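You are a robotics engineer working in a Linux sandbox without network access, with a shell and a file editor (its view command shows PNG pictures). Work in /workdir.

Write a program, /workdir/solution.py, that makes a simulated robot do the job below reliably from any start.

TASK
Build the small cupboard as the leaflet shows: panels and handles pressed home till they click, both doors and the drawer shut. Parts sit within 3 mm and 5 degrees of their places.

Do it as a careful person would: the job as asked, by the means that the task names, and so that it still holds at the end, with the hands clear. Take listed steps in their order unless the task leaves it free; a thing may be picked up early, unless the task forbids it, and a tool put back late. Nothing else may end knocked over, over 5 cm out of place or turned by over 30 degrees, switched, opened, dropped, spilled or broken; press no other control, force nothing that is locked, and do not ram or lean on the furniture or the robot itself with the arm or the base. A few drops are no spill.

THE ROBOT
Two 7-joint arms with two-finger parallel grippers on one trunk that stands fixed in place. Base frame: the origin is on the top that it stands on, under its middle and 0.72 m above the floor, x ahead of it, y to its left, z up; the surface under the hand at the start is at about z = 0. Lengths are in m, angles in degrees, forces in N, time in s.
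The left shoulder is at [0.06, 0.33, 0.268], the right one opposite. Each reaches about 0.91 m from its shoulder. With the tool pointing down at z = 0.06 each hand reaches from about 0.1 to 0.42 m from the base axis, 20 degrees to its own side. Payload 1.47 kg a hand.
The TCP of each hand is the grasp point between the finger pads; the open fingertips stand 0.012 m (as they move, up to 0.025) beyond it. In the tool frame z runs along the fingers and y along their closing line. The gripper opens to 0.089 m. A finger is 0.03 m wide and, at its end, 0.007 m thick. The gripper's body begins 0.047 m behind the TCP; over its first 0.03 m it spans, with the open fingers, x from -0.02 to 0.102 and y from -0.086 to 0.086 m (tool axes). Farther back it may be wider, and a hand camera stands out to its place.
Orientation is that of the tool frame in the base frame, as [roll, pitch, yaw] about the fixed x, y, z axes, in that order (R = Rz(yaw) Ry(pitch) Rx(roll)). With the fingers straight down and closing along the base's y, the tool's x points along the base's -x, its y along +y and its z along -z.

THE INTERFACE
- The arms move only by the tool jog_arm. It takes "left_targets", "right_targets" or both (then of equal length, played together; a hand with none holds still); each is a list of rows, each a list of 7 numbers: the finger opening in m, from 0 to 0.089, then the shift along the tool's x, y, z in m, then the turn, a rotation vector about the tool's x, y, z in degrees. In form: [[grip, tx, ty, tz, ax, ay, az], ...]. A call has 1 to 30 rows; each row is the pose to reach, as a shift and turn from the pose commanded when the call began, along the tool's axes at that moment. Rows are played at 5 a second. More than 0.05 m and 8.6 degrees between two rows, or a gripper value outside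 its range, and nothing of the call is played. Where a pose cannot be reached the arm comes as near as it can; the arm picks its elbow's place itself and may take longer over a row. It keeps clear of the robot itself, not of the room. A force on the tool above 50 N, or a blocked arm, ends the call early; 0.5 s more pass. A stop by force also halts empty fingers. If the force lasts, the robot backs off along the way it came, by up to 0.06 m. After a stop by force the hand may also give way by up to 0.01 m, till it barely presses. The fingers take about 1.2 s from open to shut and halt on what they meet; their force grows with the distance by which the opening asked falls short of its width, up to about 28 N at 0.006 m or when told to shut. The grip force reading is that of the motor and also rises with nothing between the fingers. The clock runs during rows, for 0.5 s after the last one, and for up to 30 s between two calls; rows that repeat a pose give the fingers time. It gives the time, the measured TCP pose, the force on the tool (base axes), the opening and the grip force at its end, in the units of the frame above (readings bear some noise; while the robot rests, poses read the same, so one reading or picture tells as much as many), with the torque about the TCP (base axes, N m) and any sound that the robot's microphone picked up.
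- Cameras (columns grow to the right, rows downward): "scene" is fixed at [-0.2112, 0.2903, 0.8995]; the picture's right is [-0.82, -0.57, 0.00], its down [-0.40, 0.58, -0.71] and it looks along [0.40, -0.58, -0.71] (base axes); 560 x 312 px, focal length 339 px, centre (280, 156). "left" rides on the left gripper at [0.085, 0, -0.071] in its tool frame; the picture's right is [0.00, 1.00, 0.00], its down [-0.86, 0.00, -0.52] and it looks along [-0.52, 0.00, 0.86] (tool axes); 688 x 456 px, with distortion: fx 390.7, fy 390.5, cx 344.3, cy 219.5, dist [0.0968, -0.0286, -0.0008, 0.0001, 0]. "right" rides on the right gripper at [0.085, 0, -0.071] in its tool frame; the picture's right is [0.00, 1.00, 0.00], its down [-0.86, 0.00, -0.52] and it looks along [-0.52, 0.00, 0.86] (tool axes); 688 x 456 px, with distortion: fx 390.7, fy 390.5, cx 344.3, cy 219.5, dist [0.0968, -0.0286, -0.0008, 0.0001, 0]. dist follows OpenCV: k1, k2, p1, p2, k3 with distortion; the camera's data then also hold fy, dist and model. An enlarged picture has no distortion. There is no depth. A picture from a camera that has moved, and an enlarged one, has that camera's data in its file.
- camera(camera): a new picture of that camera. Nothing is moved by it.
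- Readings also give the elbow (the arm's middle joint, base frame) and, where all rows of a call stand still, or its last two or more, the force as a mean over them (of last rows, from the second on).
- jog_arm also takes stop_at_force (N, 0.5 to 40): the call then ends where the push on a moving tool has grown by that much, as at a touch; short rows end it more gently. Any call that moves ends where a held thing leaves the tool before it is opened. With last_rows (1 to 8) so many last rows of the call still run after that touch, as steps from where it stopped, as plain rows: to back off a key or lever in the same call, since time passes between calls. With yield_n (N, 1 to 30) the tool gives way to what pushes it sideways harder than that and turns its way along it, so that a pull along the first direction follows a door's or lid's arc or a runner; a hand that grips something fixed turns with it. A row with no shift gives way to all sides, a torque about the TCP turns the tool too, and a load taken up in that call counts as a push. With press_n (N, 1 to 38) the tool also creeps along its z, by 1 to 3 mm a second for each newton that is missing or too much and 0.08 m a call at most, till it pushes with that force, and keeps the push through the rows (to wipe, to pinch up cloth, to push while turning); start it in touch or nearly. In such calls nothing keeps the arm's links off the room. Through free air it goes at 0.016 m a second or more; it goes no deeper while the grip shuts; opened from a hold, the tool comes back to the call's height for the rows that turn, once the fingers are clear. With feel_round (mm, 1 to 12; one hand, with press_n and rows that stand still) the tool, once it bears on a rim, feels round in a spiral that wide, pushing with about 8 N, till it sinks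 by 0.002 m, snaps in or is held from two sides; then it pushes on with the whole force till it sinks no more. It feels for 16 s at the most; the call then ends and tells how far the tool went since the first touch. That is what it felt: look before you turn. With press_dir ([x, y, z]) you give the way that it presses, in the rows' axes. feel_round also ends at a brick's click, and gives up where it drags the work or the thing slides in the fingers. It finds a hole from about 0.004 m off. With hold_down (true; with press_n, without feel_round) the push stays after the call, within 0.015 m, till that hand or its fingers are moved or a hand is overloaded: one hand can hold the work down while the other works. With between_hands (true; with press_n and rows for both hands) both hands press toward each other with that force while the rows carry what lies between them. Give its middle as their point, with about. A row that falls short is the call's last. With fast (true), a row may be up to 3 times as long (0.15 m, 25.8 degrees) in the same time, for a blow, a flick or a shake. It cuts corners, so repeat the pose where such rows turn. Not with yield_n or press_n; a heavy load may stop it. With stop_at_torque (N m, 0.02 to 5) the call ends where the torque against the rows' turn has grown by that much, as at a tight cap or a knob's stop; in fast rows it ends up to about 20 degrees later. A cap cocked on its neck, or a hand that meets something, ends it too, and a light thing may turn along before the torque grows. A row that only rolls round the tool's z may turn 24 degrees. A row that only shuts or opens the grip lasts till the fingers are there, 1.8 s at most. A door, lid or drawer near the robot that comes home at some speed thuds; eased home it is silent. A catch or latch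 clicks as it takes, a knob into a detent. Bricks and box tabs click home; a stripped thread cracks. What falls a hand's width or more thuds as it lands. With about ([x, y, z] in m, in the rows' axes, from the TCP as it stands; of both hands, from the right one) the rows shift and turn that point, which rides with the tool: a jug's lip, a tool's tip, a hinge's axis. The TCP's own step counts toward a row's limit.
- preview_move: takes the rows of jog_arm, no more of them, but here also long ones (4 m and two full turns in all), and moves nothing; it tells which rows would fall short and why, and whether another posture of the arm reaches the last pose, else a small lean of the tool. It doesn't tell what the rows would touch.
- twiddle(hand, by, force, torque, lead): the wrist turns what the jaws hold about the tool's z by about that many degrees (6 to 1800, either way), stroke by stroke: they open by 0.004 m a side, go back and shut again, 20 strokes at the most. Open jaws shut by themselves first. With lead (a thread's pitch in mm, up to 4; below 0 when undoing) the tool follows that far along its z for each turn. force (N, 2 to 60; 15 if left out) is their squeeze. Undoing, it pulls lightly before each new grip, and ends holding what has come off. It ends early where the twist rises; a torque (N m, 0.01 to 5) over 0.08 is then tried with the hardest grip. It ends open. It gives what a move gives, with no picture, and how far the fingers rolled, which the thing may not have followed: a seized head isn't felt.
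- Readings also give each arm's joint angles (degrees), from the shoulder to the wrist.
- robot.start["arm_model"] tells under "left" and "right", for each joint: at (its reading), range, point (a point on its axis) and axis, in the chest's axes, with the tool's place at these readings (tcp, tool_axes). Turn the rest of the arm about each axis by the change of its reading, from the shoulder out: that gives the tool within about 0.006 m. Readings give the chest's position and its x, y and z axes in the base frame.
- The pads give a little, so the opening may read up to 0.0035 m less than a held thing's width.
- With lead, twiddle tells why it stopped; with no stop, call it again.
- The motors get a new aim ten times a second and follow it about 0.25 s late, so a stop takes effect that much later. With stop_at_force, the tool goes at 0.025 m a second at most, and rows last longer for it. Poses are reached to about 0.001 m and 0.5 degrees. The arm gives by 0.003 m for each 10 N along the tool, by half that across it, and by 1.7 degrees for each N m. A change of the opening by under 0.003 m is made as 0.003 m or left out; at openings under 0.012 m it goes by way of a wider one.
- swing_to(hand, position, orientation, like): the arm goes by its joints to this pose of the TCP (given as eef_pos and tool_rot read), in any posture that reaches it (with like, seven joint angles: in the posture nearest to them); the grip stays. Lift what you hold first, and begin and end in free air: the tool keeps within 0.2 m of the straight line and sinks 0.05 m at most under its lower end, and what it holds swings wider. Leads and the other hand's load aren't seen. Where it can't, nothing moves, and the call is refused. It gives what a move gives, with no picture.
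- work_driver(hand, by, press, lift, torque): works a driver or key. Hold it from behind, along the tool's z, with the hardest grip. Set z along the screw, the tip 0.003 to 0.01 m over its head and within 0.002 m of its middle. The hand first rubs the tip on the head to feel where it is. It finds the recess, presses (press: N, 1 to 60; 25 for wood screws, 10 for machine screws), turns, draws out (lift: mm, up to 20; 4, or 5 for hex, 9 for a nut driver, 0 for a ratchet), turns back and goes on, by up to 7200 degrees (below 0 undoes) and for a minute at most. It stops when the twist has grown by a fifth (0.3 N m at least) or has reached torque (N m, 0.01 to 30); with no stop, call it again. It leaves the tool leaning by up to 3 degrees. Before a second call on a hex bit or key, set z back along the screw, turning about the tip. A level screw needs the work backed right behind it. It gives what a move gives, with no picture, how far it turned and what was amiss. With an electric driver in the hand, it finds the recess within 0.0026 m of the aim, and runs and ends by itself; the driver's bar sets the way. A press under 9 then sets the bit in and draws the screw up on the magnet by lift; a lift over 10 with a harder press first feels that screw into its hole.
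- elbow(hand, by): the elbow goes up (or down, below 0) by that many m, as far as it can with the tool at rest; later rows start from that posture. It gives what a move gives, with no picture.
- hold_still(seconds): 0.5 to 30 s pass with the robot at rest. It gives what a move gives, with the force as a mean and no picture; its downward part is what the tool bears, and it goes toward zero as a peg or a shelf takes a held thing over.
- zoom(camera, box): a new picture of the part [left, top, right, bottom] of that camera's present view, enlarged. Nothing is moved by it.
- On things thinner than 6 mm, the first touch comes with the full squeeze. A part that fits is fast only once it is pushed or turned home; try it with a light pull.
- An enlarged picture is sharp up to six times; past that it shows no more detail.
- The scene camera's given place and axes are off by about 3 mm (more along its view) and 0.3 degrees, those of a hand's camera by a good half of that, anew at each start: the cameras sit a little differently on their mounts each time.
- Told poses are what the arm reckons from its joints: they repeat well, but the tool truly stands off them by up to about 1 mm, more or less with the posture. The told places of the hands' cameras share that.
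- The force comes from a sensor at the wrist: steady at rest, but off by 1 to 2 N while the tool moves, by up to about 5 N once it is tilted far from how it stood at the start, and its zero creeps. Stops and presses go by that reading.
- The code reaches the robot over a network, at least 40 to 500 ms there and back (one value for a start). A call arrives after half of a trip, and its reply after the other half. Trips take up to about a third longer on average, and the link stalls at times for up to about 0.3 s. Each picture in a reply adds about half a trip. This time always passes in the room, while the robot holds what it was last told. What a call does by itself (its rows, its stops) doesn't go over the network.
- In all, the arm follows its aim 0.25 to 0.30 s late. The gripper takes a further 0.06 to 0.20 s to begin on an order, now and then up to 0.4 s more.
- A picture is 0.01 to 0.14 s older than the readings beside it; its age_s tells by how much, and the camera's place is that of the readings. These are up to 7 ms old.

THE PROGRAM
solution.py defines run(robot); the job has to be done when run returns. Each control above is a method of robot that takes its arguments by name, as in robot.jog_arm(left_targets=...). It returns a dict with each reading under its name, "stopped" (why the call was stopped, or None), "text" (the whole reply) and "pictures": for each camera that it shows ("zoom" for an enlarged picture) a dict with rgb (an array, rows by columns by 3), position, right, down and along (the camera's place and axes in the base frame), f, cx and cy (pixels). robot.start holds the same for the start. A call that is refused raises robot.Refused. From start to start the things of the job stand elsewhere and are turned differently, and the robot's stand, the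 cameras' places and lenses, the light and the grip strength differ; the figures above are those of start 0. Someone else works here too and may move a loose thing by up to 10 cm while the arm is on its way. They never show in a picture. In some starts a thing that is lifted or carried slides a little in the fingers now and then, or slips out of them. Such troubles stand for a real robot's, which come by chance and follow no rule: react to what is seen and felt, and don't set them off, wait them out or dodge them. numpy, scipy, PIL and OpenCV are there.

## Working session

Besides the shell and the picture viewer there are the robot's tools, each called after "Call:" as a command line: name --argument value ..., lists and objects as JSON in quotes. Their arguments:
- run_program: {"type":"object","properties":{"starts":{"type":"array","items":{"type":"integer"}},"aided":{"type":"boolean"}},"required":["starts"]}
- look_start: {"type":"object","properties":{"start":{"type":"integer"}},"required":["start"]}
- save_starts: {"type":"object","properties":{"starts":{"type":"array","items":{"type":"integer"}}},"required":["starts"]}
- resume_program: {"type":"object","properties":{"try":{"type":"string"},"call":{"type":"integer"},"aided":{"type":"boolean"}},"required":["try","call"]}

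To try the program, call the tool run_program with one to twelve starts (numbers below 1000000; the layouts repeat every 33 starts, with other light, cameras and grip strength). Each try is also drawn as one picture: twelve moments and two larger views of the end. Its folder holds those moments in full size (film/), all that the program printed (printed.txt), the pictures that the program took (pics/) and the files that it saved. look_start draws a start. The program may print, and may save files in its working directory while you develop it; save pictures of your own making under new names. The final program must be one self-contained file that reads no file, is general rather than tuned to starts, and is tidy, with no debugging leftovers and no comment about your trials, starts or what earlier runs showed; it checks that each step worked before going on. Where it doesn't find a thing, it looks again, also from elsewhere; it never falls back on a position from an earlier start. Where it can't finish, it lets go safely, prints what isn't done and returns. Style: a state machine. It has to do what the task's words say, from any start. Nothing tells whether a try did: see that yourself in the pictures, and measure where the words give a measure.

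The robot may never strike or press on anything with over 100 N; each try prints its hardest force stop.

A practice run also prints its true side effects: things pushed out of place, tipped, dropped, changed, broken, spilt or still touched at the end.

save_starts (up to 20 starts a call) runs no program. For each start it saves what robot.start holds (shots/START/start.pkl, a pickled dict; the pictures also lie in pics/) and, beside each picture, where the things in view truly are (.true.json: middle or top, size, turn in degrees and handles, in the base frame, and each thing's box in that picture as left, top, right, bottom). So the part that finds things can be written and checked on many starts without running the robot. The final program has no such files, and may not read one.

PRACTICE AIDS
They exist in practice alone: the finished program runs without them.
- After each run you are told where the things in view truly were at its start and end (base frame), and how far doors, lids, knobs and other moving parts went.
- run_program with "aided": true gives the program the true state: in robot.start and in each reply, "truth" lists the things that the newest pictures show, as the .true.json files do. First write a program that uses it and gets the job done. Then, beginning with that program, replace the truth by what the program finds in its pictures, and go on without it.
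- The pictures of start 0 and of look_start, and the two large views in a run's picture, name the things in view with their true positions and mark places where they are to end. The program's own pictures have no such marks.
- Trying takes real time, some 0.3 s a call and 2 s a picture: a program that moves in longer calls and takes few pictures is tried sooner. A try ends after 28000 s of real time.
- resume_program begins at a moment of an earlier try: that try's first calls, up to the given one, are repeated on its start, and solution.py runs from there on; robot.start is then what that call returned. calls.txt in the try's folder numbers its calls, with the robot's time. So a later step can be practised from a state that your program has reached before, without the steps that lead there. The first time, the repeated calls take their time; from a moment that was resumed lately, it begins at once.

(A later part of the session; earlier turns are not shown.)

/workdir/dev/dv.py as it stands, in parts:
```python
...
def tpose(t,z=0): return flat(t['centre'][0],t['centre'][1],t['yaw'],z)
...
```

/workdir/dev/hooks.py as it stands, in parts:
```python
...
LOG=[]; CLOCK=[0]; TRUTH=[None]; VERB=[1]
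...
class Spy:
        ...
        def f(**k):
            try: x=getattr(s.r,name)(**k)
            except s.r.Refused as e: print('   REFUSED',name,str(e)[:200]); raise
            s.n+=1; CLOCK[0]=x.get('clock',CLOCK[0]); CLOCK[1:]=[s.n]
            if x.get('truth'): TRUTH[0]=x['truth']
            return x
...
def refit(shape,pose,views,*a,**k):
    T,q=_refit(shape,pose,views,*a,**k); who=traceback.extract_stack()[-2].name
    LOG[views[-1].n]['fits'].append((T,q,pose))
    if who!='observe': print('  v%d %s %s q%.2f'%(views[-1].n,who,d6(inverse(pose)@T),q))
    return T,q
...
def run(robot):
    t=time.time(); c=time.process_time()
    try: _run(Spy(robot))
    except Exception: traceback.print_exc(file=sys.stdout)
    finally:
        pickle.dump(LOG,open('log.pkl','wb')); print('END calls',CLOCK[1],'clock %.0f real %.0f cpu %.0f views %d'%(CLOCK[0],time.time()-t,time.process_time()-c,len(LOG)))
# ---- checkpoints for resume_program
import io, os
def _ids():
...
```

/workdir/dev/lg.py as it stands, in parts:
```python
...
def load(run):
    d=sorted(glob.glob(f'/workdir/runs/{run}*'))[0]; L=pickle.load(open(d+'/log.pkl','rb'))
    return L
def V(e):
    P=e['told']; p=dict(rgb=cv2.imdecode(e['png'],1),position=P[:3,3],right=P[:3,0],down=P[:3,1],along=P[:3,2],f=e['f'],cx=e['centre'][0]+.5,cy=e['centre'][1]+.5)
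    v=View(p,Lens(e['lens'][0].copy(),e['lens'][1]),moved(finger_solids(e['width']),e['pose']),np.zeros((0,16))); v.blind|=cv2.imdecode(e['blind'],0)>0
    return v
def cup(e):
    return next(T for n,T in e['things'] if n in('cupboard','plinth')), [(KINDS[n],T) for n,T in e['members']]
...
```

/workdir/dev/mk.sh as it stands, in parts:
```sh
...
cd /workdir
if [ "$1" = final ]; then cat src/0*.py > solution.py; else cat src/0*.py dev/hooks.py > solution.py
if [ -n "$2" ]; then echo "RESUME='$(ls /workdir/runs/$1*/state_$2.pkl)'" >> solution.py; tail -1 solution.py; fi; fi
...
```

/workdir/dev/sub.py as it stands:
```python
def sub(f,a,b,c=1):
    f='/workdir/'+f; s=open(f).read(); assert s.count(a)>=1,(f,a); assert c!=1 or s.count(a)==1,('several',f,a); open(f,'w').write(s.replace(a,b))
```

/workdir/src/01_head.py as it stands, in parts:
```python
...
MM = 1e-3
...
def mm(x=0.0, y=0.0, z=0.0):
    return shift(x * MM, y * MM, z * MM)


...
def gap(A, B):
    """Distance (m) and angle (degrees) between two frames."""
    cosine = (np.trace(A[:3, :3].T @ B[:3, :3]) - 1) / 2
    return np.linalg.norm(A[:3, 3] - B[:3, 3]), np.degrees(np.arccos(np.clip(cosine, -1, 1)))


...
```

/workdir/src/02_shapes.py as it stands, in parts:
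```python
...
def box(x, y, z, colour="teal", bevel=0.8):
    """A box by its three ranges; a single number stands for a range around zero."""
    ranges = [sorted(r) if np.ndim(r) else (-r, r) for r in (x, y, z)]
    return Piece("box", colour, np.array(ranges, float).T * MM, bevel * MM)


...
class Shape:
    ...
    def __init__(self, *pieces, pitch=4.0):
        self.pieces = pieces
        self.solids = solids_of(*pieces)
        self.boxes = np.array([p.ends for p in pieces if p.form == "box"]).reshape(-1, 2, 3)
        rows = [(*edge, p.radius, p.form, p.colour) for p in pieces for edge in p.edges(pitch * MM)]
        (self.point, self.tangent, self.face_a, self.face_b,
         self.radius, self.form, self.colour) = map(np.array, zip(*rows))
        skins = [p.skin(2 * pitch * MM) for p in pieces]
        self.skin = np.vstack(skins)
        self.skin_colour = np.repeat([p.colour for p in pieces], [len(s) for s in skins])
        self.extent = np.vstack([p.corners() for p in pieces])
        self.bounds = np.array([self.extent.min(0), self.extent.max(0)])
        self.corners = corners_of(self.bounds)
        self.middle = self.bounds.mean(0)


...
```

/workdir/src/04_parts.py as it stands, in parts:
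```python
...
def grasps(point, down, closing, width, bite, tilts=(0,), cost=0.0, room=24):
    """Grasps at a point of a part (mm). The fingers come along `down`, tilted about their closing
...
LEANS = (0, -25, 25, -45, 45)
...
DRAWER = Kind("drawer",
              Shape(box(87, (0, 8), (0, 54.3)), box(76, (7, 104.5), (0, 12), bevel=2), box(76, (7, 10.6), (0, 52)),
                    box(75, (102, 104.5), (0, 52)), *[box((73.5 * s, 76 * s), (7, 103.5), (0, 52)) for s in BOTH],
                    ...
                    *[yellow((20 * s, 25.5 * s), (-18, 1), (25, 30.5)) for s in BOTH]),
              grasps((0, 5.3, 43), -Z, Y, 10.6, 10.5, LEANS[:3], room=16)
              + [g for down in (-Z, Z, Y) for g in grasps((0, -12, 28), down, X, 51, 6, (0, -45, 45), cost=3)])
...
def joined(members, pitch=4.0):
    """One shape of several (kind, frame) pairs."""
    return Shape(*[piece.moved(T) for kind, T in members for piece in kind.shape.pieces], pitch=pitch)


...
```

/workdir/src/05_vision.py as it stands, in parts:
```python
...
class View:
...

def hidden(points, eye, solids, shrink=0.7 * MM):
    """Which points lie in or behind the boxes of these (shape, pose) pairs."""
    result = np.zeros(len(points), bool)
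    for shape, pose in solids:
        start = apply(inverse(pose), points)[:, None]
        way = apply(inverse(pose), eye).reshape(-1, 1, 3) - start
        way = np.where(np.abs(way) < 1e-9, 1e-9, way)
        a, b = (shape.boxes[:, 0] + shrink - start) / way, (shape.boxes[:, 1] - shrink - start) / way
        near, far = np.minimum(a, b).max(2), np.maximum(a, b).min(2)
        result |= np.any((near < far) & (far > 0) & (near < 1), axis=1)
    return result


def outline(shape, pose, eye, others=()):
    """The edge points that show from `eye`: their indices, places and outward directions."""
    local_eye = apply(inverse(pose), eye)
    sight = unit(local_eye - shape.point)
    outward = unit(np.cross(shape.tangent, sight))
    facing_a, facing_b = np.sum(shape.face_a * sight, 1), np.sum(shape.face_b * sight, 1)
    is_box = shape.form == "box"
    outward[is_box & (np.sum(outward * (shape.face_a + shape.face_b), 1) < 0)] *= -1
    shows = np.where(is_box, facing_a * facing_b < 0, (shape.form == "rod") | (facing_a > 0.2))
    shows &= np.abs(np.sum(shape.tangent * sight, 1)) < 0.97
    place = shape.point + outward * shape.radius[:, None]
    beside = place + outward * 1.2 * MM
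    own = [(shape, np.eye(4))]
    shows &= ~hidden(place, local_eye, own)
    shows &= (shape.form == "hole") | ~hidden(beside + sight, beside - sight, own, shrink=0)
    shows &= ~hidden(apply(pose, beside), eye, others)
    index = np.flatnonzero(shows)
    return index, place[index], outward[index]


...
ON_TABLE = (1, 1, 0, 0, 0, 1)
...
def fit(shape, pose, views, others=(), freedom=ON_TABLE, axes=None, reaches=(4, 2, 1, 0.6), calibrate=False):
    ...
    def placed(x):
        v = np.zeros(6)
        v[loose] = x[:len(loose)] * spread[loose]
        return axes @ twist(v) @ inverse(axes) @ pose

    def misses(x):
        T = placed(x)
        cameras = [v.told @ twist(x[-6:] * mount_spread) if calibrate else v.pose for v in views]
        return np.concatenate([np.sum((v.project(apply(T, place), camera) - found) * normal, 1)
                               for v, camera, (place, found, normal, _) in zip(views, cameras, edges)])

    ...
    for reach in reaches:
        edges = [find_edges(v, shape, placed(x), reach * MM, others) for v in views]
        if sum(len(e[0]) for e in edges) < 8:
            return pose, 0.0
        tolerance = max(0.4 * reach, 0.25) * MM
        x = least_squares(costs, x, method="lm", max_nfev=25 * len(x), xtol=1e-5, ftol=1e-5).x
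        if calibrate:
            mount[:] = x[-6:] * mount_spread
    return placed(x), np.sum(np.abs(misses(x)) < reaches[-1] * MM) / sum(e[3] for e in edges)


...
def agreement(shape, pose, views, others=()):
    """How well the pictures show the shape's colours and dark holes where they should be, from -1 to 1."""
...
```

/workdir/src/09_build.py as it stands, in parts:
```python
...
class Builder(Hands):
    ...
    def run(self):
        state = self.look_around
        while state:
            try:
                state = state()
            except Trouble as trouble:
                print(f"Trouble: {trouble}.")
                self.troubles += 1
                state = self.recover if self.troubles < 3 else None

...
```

```bash
cd /workdir && python - <<'E'
import sys; sys.path.insert(0,'dev')
from sub import sub
sub('src/02_shapes.py','''.reshape(-1, 2, 3)
''','''.reshape(-1, 2, 3)
        self.box_colour = np.array([p.colour for p in pieces if p.form == "box"], object)
''')
sub('src/05_vision.py','''def hidden(points, eye, solids, shrink=0.7 * MM):
    """Which points lie in or behind the boxes of these (shape, pose) pairs."""''','''def hidden(points, eye, solids, shrink=0.7 * MM, colours=None):
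    """Which points lie in or behind the boxes of these (shape, pose) pairs, or those of their own colour."""''')
sub('src/05_vision.py','''        result |= np.any((near < far) & (far > 0) & (near < 1), axis=1)''','''        alike = True if colours is None else colours[:, None] == shape.box_colour
        result |= np.any((near < far) & (far > 0) & (near < 1) & alike, axis=1)''')
sub('src/05_vision.py','own, shrink=0)','own, 0, shape.colour)')
sub('src/05_vision.py','''    return placed(x), np.sum(np.abs(misses(x)) < reaches[-1] * MM) / sum(e[3] for e in edges)''','''    distance = np.linalg.norm(axes[:3, 3] - views[0].told[:3, 3])
    return placed(x), np.sum(np.abs(misses(x)) < max(reaches[-1] * MM, distance / 350)) / sum(e[3] for e in edges)''')
sub('src/04_parts.py',''' box(76, (7, 10.6), (0, 52)),''','')
sub('src/04_parts.py','grasps((0, 5.3, 43), -Z, Y, 10.6, 10.5, LEANS[:3], room=16)','grasps((0, 4, 43), -Z, Y, 8, 10.5, LEANS[:3], room=16)')
sub('src/09_build.py','self.troubles < 3','self.troubles < 4')
sub('dev/hooks.py','''    t=time.time(); c=time.process_time()
''','''    t=time.time(); c=time.process_time(); real=sys.stdout; sys.stdout=open('out.txt','w',buffering=1)
''')
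sub('dev/hooks.py','''len(LOG)))
''','''len(LOG)))
        sys.stdout=real; L=open('out.txt').read().splitlines(); print('in',sum(' is in.' in l for l in L),'troubles',sum('Trouble' in l for l in L),L[-2][:90],L[-1][4:])
''')
E
python /tmp/a.py | sed 's/\(\.[0-9]\)[0-9]\([] ]\)/\1\2/g' | cut -d'|' -f1 | head -0
cat > /tmp/a.py <<'E'
exec(open('/workdir/dev/lg.py').read().split("if __name__")[0])
for run in ('020','021','025'):
  for e in load(run):
    if e['who'][-1]!='observe' or not e['fits']: continue
    T0,mem=cup(e); T,q,_=max(e['fits'],key=lambda f:f[1])
    if gap(T,T0)[0]>.01 or e['load']: continue
    v=V(e); sh=joined(mem); p=[t for t in e['truth'] if 'plinth' in t['name']]
    if not p: continue
    P=tpose(p[0]); B,qb=refit(sh,T0,[v],(),ON_TABLE,[mm(x,y) for x,y in product((0,-6,6),repeat=2)])
    print(run,e['n'],e['side'][0],len(mem),'q%.2f'%q,(T-P)[:2,3]*1000,'-> q%.2f'%qb,(B-P)[:2,3]*1000,'%.2f'%agreement(sh,B,[v]))
E
python /tmp/a.py; dev/mk.sh
```

```text
020 5 l 4 q0.84 [-0.18 -0.84] -> q0.86 [-0.18 -0.84] 0.86
020 9 l 5 q0.87 [-0.44 -0.68] -> q0.93 [-0.44 -0.68] 0.92
020 11 l 6 q0.74 [-0.12 -0.39] -> q0.84 [-0.12 -0.4 ] 0.54
020 12 r 6 q0.71 [-2.47 -0.95] -> q0.56 [-2.46 -0.96] 0.89
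020 14 r 7 q0.84 [-2.08 -1.03] -> q0.86 [-2.09 -1.08] 0.94
020 16 r 8 q0.79 [-1.98 -0.35] -> q0.84 [-2.   -0.41] 0.92
020 17 l 8 q0.81 [-0.32 -0.41] -> q0.89 [-0.36 -0.47] 0.93
020 19 l 9 q0.73 [-0.41 -0.97] -> q0.88 [-0.41 -0.97] 0.70
020 23 l 10 q0.67 [-0.52 -1.3 ] -> q0.87 [-0.52 -1.29] 0.67
020 25 r 10 q0.69 [-1.97 -1.42] -> q0.79 [-1.97 -1.42] 0.65
020 27 r 11 q0.60 [-2.61 -1.04] -> q0.78 [-2.53 -1.01] 0.67
020 29 l 11 q0.64 [-0.29 -1.1 ] -> q0.86 [-0.29 -1.1 ] 0.90
020 31 l 12 q0.67 [-0.84 -0.22] -> q0.84 [-0.84 -0.22] 0.49
021 1 l 13 q0.61 [-0.39 -0.89] -> q0.75 [-0.39 -0.89] 0.48
025 1 l 14 q0.55 [0.52 2.5 ] -> q0.72 [-0.26 -1.25] 0.81
025 2 r 14 q0.59 [-2.39  0.62] -> q0.68 [-2.52 -0.52] 0.59
025 4 r 15 q0.56 [-2.77  0.34] -> q0.74 [-2.9 -0.3] 0.63
1989 solution.py
```

```bash
cd /workdir; wc -l src/*.py dev/*.py; ls runs | tail -5
```

```text
   105 src/01_head.py
   157 src/02_shapes.py
   253 src/03_arm.py
   139 src/04_parts.py
   286 src/05_vision.py
   181 src/06_world.py
   239 src/07_sight.py
   157 src/08_plan.py
   342 src/09_build.py
    80 dev/dry.py
    43 dev/dv.py
   130 dev/hooks.py
    32 dev/kin.py
    12 dev/kin0.py
    30 dev/layouts.py
    23 dev/lg.py
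    24 dev/meas1.py
    16 dev/meas2.py
    13 dev/mont.py
    27 dev/rect.py
     6 dev/showlog.py
     5 dev/st.py
    13 dev/stats.py
     2 dev/sub.py
    11 dev/sv.py
    13 dev/t1.py
    24 dev/t10.py
    29 dev/t11.py
    25 dev/t12.py
    56 dev/t13.py
     6 dev/t14.py
    13 dev/t15.py
    15 dev/t16.py
     7 dev/t17.py
    12 dev/t18.py
    13 dev/t19.py
    35 dev/t2.py
    17 dev/t20.py
     5 dev/t3.py
    10 dev/t4.py
    14 dev/t5.py
    11 dev/t6.py
     6 dev/t7.py
    32 dev/t8.py
    17 dev/t9.py
    31 dev/x1.py
    16 dev/x10.py
    29 dev/x11.py
    40 dev/x2.py
    25 dev/x3.py
    31 dev/x4.py
    35 dev/x5.py
    33 dev/x6.py
    62 dev/x7.py
    30 dev/x8.py
    19 dev/x8b.py
    15 dev/x9.py
    47 dev/xlib.py
    36 dev/xparts.py
  3135 total
021_start40
022_start22
023_start31
024_start40
025_start40
```

```bash
cd /workdir; cat src/01_head.py src/02_shapes.py src/03_arm.py
```

```text
"""Builds the small cupboard in the order of its leaflet, with two arms and their hand cameras."""
from contextlib import suppress
from dataclasses import dataclass, field, replace
from functools import cache
from itertools import product

import cv2
import numpy as np
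from scipy.optimize import least_squares
from scipy.spatial import ConvexHull
from scipy.spatial.transform import Rotation

MM = 1e-3
UP = np.array([0.0, 0.0, 1.0])


class Trouble(Exception):
    """A step did not work out."""


class Refusal(Trouble):
    """The robot does not make a move."""


# ---------------------------------------------------------------- frames (4 x 4 matrices)

def frame(position=(0, 0, 0), rotation=None):
    T = np.eye(4)
    T[:3, 3] = position
    if rotation is not None:
        T[:3, :3] = rotation
    return T


def shift(x=0.0, y=0.0, z=0.0):
    return frame((x, y, z))


def mm(x=0.0, y=0.0, z=0.0):
    return shift(x * MM, y * MM, z * MM)


def turn(axis, degrees):
    """A turn about one axis; an array of angles gives an array of frames."""
    angle = np.radians(degrees)
    i, j = {"x": (1, 2), "y": (2, 0), "z": (0, 1)}[axis]
    T = np.zeros(np.shape(angle) + (4, 4)) + np.eye(4)
    T[..., i, i] = T[..., j, j] = np.cos(angle)
    T[..., j, i] = np.sin(angle)
    T[..., i, j] = -T[..., j, i]
    return T


def flat(x, y, yaw, z=0.0):
    return shift(x, y, z) @ turn("z", yaw)


def twist(v):
    """The frame of a shift and a rotation vector."""
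    return frame(v[:3], cv2.Rodrigues(np.array(v[3:6], float))[0])


def inverse(T):
    return frame(-T[:3, :3].T @ T[:3, 3], T[:3, :3].T)


def apply(T, points):
    return np.asarray(points, float) @ T[:3, :3].T + T[:3, 3]


def rotation_vector(T):
    return Rotation.from_matrix(T[:3, :3]).as_rotvec()


def yaw_of(T):
    return np.degrees(np.arctan2(T[1, 0], T[0, 0]))


def tilt_of(T):
    return np.degrees(np.arccos(np.clip(T[2, 2], -1, 1)))


def gap(A, B):
    """Distance (m) and angle (degrees) between two frames."""
    cosine = (np.trace(A[:3, :3].T @ B[:3, :3]) - 1) / 2
    return np.linalg.norm(A[:3, 3] - B[:3, 3]), np.degrees(np.arccos(np.clip(cosine, -1, 1)))


def line(A, B, step=0.03):
    """Evenly spaced frames that lead from A to B, without A."""
    distance, angle = gap(A, B)
    count = int(max(1, np.ceil(distance / step), np.ceil(angle / 6)))
    spin = rotation_vector(inverse(A) @ B)
    return [frame(A[:3, 3] + share * (B[:3, 3] - A[:3, 3]), A[:3, :3] @ cv2.Rodrigues(share * spin)[0])
            for share in np.arange(1, count + 1) / count]


def wrap(degrees):
    return (degrees + 180) % 360 - 180


def unit(v):
    return v / np.maximum(np.linalg.norm(v, axis=-1, keepdims=True), 1e-12)


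# ---------------------------------------------------------------- shapes (given in mm)

@dataclass
class Piece:
    """A box or flat rectangular hole between two corners, or a round rod between two ends."""
    form: str
    colour: str
    ends: np.ndarray
    radius: float

    def moved(self, T):
        """The piece in another frame, whose axes have to be parallel to its own."""
        ends = apply(T, self.ends)
        return replace(self, ends=ends if self.form == "rod" else np.sort(ends, 0))

    def corners(self):
        """Points whose hull is about the piece."""
        if self.form != "rod":
            return corners_of(self.ends)
        _, u, v = np.linalg.svd([self.ends[1] - self.ends[0]])[2]
        ring = np.arange(12)[:, None] * np.pi / 6
        return (self.ends[:, None] + self.radius * (np.cos(ring) * u + np.sin(ring) * v)).reshape(-1, 3)

    def skin(self, pitch):
        """Points all over the faces, well inside their edges."""
        a, b = self.ends
        if self.form == "rod":
            count = int(np.linalg.norm(b - a) / pitch) + 3
            return np.linspace(a, b, count)[1:-1]
        inset = np.minimum((b - a) / 2, 2 * MM)
        lines = [np.linspace(p, q, int((q - p) / pitch) + 2) for p, q in zip(a + inset, b - inset)]
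        if self.form == "hole":
            return np.array(list(product(*lines)))
        return np.array([p for k in range(3) for p in product(*lines[:k], self.ends[:, k], *lines[k + 1:])])

    def solid(self):
        """Middle, three axes, three half sizes and a rounding, as one row."""
        a, b = self.ends
        if self.form == "box":
            return np.r_[(a + b) / 2, np.eye(3).ravel(), (b - a) / 2, 0]
        axes = np.linalg.svd([b - a])[2]
        return np.r_[(a + b) / 2, axes.ravel(), max(np.linalg.norm(b - a) / 2 - self.radius, 0), 0, 0, self.radius]

    def edges(self, pitch):
        """Points along the edges, each with its tangent and the normals of the faces that meet there."""
        def along(a, b, pitch=pitch):
            return np.linspace(a, b, max(2, round(np.linalg.norm(b - a) / pitch)) + 2)[1:-1]

        if self.form == "rod":
            for p, side in product(along(*self.ends), (-1, 1)):
                yield p, unit(self.ends[1] - self.ends[0]) * side, UP, UP
        elif self.form == "hole":
            ring = corners_of(self.ends)[[6, 2, 0, 4]]
            for a, b in zip(ring, np.roll(ring, -1, 0)):
                for p in along(a, b, 2.5 * MM):
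                    yield p, unit(a - b), UP, UP
        else:
            inner, axes = self.ends + [[self.radius], [-self.radius]], np.eye(3)
            for k, i, j in product(range(3), (0, 1), (0, 1)):
                u, v = (k + 1) % 3, (k + 2) % 3
                a, b = inner.copy()
                a[u] = b[u] = inner[i, u]
                a[v] = b[v] = inner[j, v]
                for p in along(a, b):
                    yield p, axes[k], axes[u] * (2 * i - 1), axes[v] * (2 * j - 1)


def box(x, y, z, colour="teal", bevel=0.8):
    """A box by its three ranges; a single number stands for a range around zero."""
    ranges = [sorted(r) if np.ndim(r) else (-r, r) for r in (x, y, z)]
    return Piece("box", colour, np.array(ranges, float).T * MM, bevel * MM)


def rod(a, b, radius, colour="teal"):
    return Piece("rod", colour, np.array([a, b], float) * MM, radius * MM)


def hole(x, y, z, half_x, half_y, colour="dark"):
    return Piece("hole", colour, np.array([[x - half_x, y - half_y, z], [x + half_x, y + half_y, z]]) * MM, 0.0)


def corners_of(bounds):
    return np.array([[bounds[i, 0], bounds[j, 1], bounds[k, 2]] for i, j, k in product((0, 1), repeat=3)])


def solids_of(*pieces):
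    return np.array([p.solid() for p in pieces if p.form != "hole"])


class Shape:
    """A rigid set of pieces, with points on their edges and faces for matching it to pictures."""

    def __init__(self, *pieces, pitch=4.0):
        self.pieces = pieces
        self.solids = solids_of(*pieces)
        self.boxes = np.array([p.ends for p in pieces if p.form == "box"]).reshape(-1, 2, 3)
        self.box_colour = np.array([p.colour for p in pieces if p.form == "box"], object)
        rows = [(*edge, p.radius, p.form, p.colour) for p in pieces for edge in p.edges(pitch * MM)]
        (self.point, self.tangent, self.face_a, self.face_b,
         self.radius, self.form, self.colour) = map(np.array, zip(*rows))
        skins = [p.skin(2 * pitch * MM) for p in pieces]
        self.skin = np.vstack(skins)
        self.skin_colour = np.repeat([p.colour for p in pieces], [len(s) for s in skins])
        self.extent = np.vstack([p.corners() for p in pieces])
        self.bounds = np.array([self.extent.min(0), self.extent.max(0)])
        self.corners = corners_of(self.bounds)
        self.middle = self.bounds.mean(0)


# ---------------------------------------------------------------- distances between solids

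def moved(solids, T):
    """The solids carried by a frame, or by each frame of an array."""
    T = np.reshape(T, (-1, 1, 4, 4))
    R = np.swapaxes(T[..., :3, :3], -1, -2)
    result = np.zeros((len(T), 1, 1)) + solids
    result[..., :3] = (solids[:, None, :3] @ R)[..., 0, :] + T[..., :3, 3]
    result[..., 3:12] = (solids[:, 3:12].reshape(-1, 3, 3) @ R).reshape(len(T), -1, 9)
    return result.reshape(-1, 16)


def grown(solids, margin):
    return solids + np.reshape(margin, (-1, 1)) * np.eye(16)[15]


def lowest(solids):
    return np.min(solids[:, 2] - np.sum(np.abs(solids[:, 5:12:3]) * solids[:, 12:15], 1) - solids[:, 15])


def distances(points, solids):
    """How far each point is from each solid."""
    local = np.einsum("sij,psj->psi", solids[:, 3:12].reshape(-1, 3, 3), points[:, None] - solids[:, :3])
    return np.linalg.norm(np.maximum(np.abs(local) - solids[:, 12:15], 0), axis=2) - solids[:, 15]


def clearance(a, b, enough=0.04):
    """The smallest gap between two sets of solids, below zero where they overlap."""
    reach_a, reach_b = (np.linalg.norm(s[:, 12:15], axis=1) + s[:, 15] for s in (a, b))
    i, j = np.nonzero(np.linalg.norm(a[:, None, :3] - b[:, :3], axis=2) < reach_a[:, None] + reach_b + enough)
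    if not len(i):
        return enough
    a, b = a[i], b[j]
    A, B = a[:, 3:12].reshape(-1, 3, 3), b[:, 3:12].reshape(-1, 3, 3)

    def closest(s, axes, p):
        local = np.einsum("kij,kj->ki", axes, p - s[:, :3])
        return s[:, :3] + np.einsum("kij,ki->kj", axes, np.clip(local, -s[:, 12:15], s[:, 12:15]))

    on_b = closest(b, B, closest(a, A, closest(b, B, a[:, :3])))
    crossed = np.cross(A[:, :, None], B[:, None]).reshape(-1, 9, 3)
    ways = unit(np.concatenate([A, B, crossed, (on_b - closest(a, A, on_b))[:, None]], 1) + 1e-9)
    gaps = np.abs(ways @ (b - a)[:, :3, None])
    for s, axes in ((a, A), (b, B)):
        gaps -= np.abs(ways @ np.swapaxes(axes, 1, 2)) @ s[:, 12:15, None] + s[:, 15, None, None]
    return min(enough, gaps.max(1).min())


# ---------------------------------------------------------------- the arms

LINKS = np.array([[0, 0, 0], [0, 0, 0], [0, 0, 293], [52.5, 0, 0], [-77.5, 0, 342.5], [0, 0, 0], [-76, 0, 97]]) * MM
FLANGE = shift(z=149.8 * MM) @ turn("z", 180)
DOWN = turn("y", 180)
CAMERA = shift(0.085, 0, -0.071) @ turn("y", -31.15) @ turn("z", 90)
WIDE = 0.089
SELF_GAP = 0.021
PALM = solids_of(box(23, 52, (-85, -45)), box(37, 53, (-180, -85)), box((-57, -33), 20, (-118, -82)),
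                 box((78, 114), 14, (-100, -62)), box((37, 80), 6, (-128, -92)))
JOINT_GIVE = np.array([3.0, 1.1, 1.3, 0.95, 1.3, 2.3, 2.0]) * 1e-3
TOOL_GIVE = np.array([0.12, 0.12, 0.25]) * MM


def link_solids(s):
    """The solids of the first six links, each in its own frame; the two arms mirror each other."""
    return [solids_of(rod((0, 0, -330), (0, 0, 50), 50), rod((0, -128 * s, 0), (0, 50 * s, 0), 50)),
            solids_of(rod((0, -80 * s, -52), (0, -62 * s, 190), 52), rod((0, 0, 90), (0, 0, 300), 47)),
            solids_of(rod((52.5, -85 * s, 0), (52.5, 112 * s, 0), 50)),
            solids_of(rod((10, 65 * s, -40), (-95, 25 * s, 140), 45), rod((-77.5, 0, 50), (-77.5, 0, 250), 45)),
            solids_of(rod((0, -45 * s, 0), (0, 90 * s, 0), 45), rod((0, 20 * s, -170), (0, 75 * s, -20), 30)),
            solids_of(rod((42, 0, -5), (-118, 0, 15), 42), rod((-76, 0, -42), (-76, 0, 112), 42))]


def fingertips(opening):
    """How far the fingertips stand beyond the TCP."""
    return np.interp(opening, [0, 0.02, 0.035, 0.06, WIDE], [24.3, 25.3, 24.6, 20.9, 12.0]) * MM


def finger_pieces(opening):
    """The two fingers' plates and ribs, and then their links."""
    half, tip = opening / 2 / MM, fingertips(opening) / MM
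    parts = ((16, 0, 7, 42, 0), (8.5, 0, 14, 42, 8), (13, 3, 26, 70, 42), (6, 20, min(52, 87 - half), 95, 54))
    return [box(x, (s * (half + inner), s * (half + outer)), (tip - back, tip - front))
            for x, inner, outer, back, front in parts for s in (-1, 1)]


def finger_solids(opening):
    return solids_of(*finger_pieces(opening))


def hand_solids(opening):
    return np.vstack([finger_solids(opening), PALM])


HAND_SIZE = len(hand_solids(0))


@dataclass
class Lens:
    """What is learnt about a hand camera: its error on its mount and its colour balance."""
    mount: np.ndarray = field(default_factory=lambda: np.zeros(6))
    balance: np.ndarray = None
    calibrated: bool = False


class Arm:
    """One arm: its geometry, its latest readings and its plain moves."""

    def __init__(self, robot, side):
        self.robot, self.side = robot, side
        model = robot.start["arm_model"][side]
        self.limits = np.array(model["range"]).T + [[7], [-7]]
        self.shoulder = np.add(robot.start["chest position"], model["point"][0])
        self.signs = np.where(np.arange(7) % 2, 1, np.sign(model["axis"][0][2]))
        self.solids = link_solids(np.sign(self.shoulder[1]))
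        self.lens = Lens()
        self.load = None
        self.heard = []
        self._read(robot.start)
        self.aim = self.pose
        self.opening = min(self.width, WIDE)

    # ---- geometry

    def frames(self, joints):
        """The frames of the seven links and of the tool."""
        angles = np.moveaxis(np.asarray(joints) * self.signs, -1, 0)
        result = [frame(self.shoulder)]
        for k, (link, angle) in enumerate(zip(LINKS, angles)):
            result.append(result[-1] @ frame(link) @ turn("zy"[k % 2], angle))
        return result[1:] + [result[-1] @ FLANGE]

    def _posture(self, pose, roll, swivel):
        """Joint angles for given angles of the last and the third joint, and how far the forearm
        then is from standing square to the wrist's axis."""
        wrist = pose @ inverse(FLANGE) @ turn("z", -roll) @ frame(-LINKS[6])
        x, y, z = np.moveaxis(wrist[..., :3, 3] - self.shoulder, -1, 0)
        upper, fore = complex(*(LINKS[2] + LINKS[3])[::-2]), complex(*LINKS[4][::-2])
        with np.errstate(invalid="ignore"):
            bend = np.arccos((x * x + y * y + z * z - abs(upper) ** 2 - abs(fore) ** 2) / (2 * abs(upper * fore)))
            elbow = np.where(bend > 0.25, bend, np.nan) + np.angle(upper / fore)
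            span = upper + fore * np.exp(1j * elbow)
            aside, ahead = span.imag * np.sin(np.radians(swivel)), span.imag * np.cos(np.radians(swivel))
            out = np.sqrt(x * x + y * y - aside * aside)
        angles = [np.degrees(np.arctan2(y, x) - np.arctan2(aside, out)),
                  wrap(np.degrees(np.arctan2(out, z) - np.arctan2(ahead, span.real))), swivel, np.degrees(elbow)]
        forearm = turn("z", angles[0]) @ turn("y", angles[1]) @ turn("z", swivel) @ turn("y", angles[3])
        rest = np.swapaxes(forearm[..., :3, :3], -1, -2) @ wrist[..., :3, :3]
        angles += [np.degrees(np.arctan2(-rest[..., 0, 1], rest[..., 1, 1])),
                   np.degrees(np.arctan2(-rest[..., 2, 0], rest[..., 2, 2])), roll]
        return np.stack(np.broadcast_arrays(*angles), -1) * self.signs, rest[..., 2, 1]

    def postures(self, pose):
        """Joint angles that reach a pose, the most relaxed first."""
        rolls, swivels = np.arange(-170.0, 171, 5), np.arange(-90.0, 91, 15)
        miss = self._posture(pose, rolls[:, None], swivels)[1]
        i, j = np.nonzero(miss[:-1] * miss[1:] <= 0)
        share = miss[i, j] / (miss[i, j] - miss[i + 1, j] + 1e-12)
        joints, miss = self._posture(pose, rolls[i] + 5 * share, swivels[j])
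        joints = joints[np.all((joints > self.limits[0]) & (joints < self.limits[1]), 1) & (np.abs(miss) < 0.02)]
        return joints[np.argsort(strain(joints))]

    def links(self, joints, first=0):
        """The solids of the links from the given one on."""
        frames = self.frames(joints)
        return np.vstack([moved(self.solids[k], frames[k]) for k in range(first, 6)])

    def fits(self, joints, hand, obstacles, caution=1.0):
        """Whether in all these postures the links are clear of the obstacles, and the arm of itself."""
        frames = self.frames(joints)
        hand = np.vstack([hand[:HAND_SIZE], grown(hand[HAND_SIZE:], (3 * MM - SELF_GAP) * caution)])
        for k in (0, 1, 3):
            back = np.linalg.inv(frames[k])
            ends = [moved(hand, back @ frames[7])] + [moved(self.solids[j], back @ frames[j]) for j in range(k + 4, 6)]
            if clearance(np.vstack(ends), self.solids[k], 0.05) < SELF_GAP * caution:
                return False
        return clearance(self.links(joints, 1), obstacles, 0.03) > 0.01 * caution

    def hand(self):
        """The solids of the hand and its load, in the tool's frame."""
        if self.load is None:
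            return hand_solids(self.opening)
        return np.vstack([hand_solids(self.width), moved(self.load.thing.kind.shape.solids, self.load.seat)])

    def holding(self, pose):
        """The tool's pose that brings the load to this one."""
        return pose @ inverse(self.load.seat)

    def height(self, pose):
        """How far the load stands above this pose."""
        return (self.pose @ self.load.seat - pose)[2, 3]

    def give(self, force):
        """How far the TCP yields to a force on it."""
        frames = self.frames(self.joints)
        axes = np.array([T[:3, 2 - k % 2] for k, T in enumerate(frames[:7])])
        levers = np.cross(axes, frames[7][:3, 3] - np.array([T[:3, 3] for T in frames[:7]]))
        tool = self.pose[:3, :3]
        return levers.T @ (JOINT_GIVE * (levers @ force)) + tool @ (TOOL_GIVE * (tool.T @ force))

    # ---- moves

    def _read(self, reply):
        def get(name):
            return np.array(reply[f"{self.side}_{name}"], float)

        self.pose = frame(get("eef_pos"), Rotation.from_euler("xyz", get("tool_rot"), degrees=True).as_matrix())
        self.joints, self.width = get("joint angles"), float(get("width"))
        self.force = get("mean force" if f"{self.side}_mean force" in reply else "ft_force")
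        self.stopped = reply.get("stopped")
        if reply.get("heard"):
            self.heard.append(reply["heard"])

    def _call(self, control, **arguments):
        try:
            self._read(getattr(self.robot, control)(**arguments))
        except self.robot.Refused as refusal:
            raise Refusal(f"the {self.side} arm cannot move as asked ({refusal})") from None
        if self.stopped:
            self.aim = self.pose
        if self.load is not None and self.width < self.load.grasp.width - 5 * MM:
            thing, self.load = self.load.thing, None
            thing.pose, thing.lost = self.pose.copy(), True
            raise Trouble(f"the {thing.kind.name} slipped out of the fingers")

    def swing(self, joints, pose=None):
        """Turns all joints evenly to these angles: in stages, and by rows where a swing is refused."""
        stages = int(np.max(np.abs(joints - self.joints) / [70, 50, 70, 70, 70, 70, 400])) + 1
        for stage in np.linspace(self.joints, joints, stages + 1)[1:]:
            goal = pose if pose is not None and np.allclose(stage, joints) else self.frames(stage)[7]
            angles = Rotation.from_matrix(goal[:3, :3]).as_euler("xyz", degrees=True)
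            try:
                self._call("swing_to", hand=self.side, position=goal[:3, 3].tolist(), orientation=angles.tolist(),
                           like=stage.tolist())
            except Refusal:
                self.trace([*self.frames(np.linspace(self.joints, stage, 8)[1:-1])[7], goal])
            if self.stopped:
                raise Trouble(f"the {self.side} arm was stopped on its way ({self.stopped})")
            self.aim = goal

    def jog(self, poses, **options):
        """Plays the poses as rows, and tells whether all of them were played."""
        for start in range(0, len(poses), 30):
            part = poses[start:start + 30]
            steps = [inverse(self.aim) @ pose for pose in part]
            rows = [[self.opening, *T[:3, 3].tolist(), *np.degrees(rotation_vector(T)).tolist()] for T in steps]
            self._call("jog_arm", **{f"{self.side}_targets": rows}, **options)
            if self.stopped:
                return False
            self.aim = part[-1]
        return True

    def trace(self, poses, step=0.03):
        """Moves in straight lines from pose to pose."""
        if not self.jog([T for a, b in zip([self.aim, *poses], poses) for T in line(a, b, step)] + [poses[-1]]):
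            raise Trouble(f"the {self.side} arm was stopped on its way ({self.stopped})")
        if gap(self.pose, self.aim)[0] > 0.012 + MM * np.linalg.norm(self.force):
            self.aim = self.pose
            raise Trouble(f"the {self.side} arm falls short of its goal")

    def slide(self, goal, step=0.03):
        self.trace([goal], step)

    def feel(self, goal, force=3.0, step=2 * MM):
        """Moves slowly towards the goal, and tells whether the hand met something on its way."""
        return not self.jog(line(self.aim, goal, step) + [goal], stop_at_force=force)

    def settle(self, goal, step=0.03):
        """Moves to the goal and makes up for most of what the arm falls short of it."""
        self.slide(goal, step)
        if gap(self.pose, goal)[0] > 0.5 * MM:
            self.slide(frame(0.6 * (goal - self.pose)[:3, 3]) @ self.aim)

    def grip(self, opening):
        if abs(opening - self.opening) > 0.5 * MM:
            self.opening = float(opening)
            self.jog([self.aim] * 2)

    def picture(self, points=None, margin=20):
        """An undistorted picture of the part of the camera's view that holds these points."""
        area = np.array([[0.0, 0.0], [688.0, 456.0]])
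        if points is not None:
            local = apply(inverse(self.pose @ CAMERA), points)
            slopes = np.clip(local[:, :2] / np.maximum(local[:, 2:], 0.01), -1.2, 1.2)
            square = np.sum(slopes * slopes, 1, keepdims=True)
            pixels = [344, 220] + 391 * slopes * (1 + 0.097 * square - 0.029 * square * square)
            area = np.clip([pixels.min(0) - margin, pixels.max(0) + margin], area[0] + [[0], [60]],
                           area[1] - [[60], [0]])
        return self.robot.zoom(camera=self.side, box=area.ravel().tolist())["pictures"]["zoom"]


def strain(joints):
    """How far postures are from a relaxed one."""
    return (np.abs(joints[..., 2]) + 0.5 * np.abs(joints[..., 4]) + 0.1 * np.abs(joints[..., 6])
            + np.maximum(0, 55 - joints[..., 3]) + np.maximum(0, joints[..., 3] - 160)) / 100


def nearest(choices, joints, most):
    """The postures in which no joint is farther than `most` from the given angles, the nearest first."""
    apart = np.abs(choices - joints)
    return choices[[k for k in np.argsort(apart.sum(1)) if apart[k].max() < most]]
```

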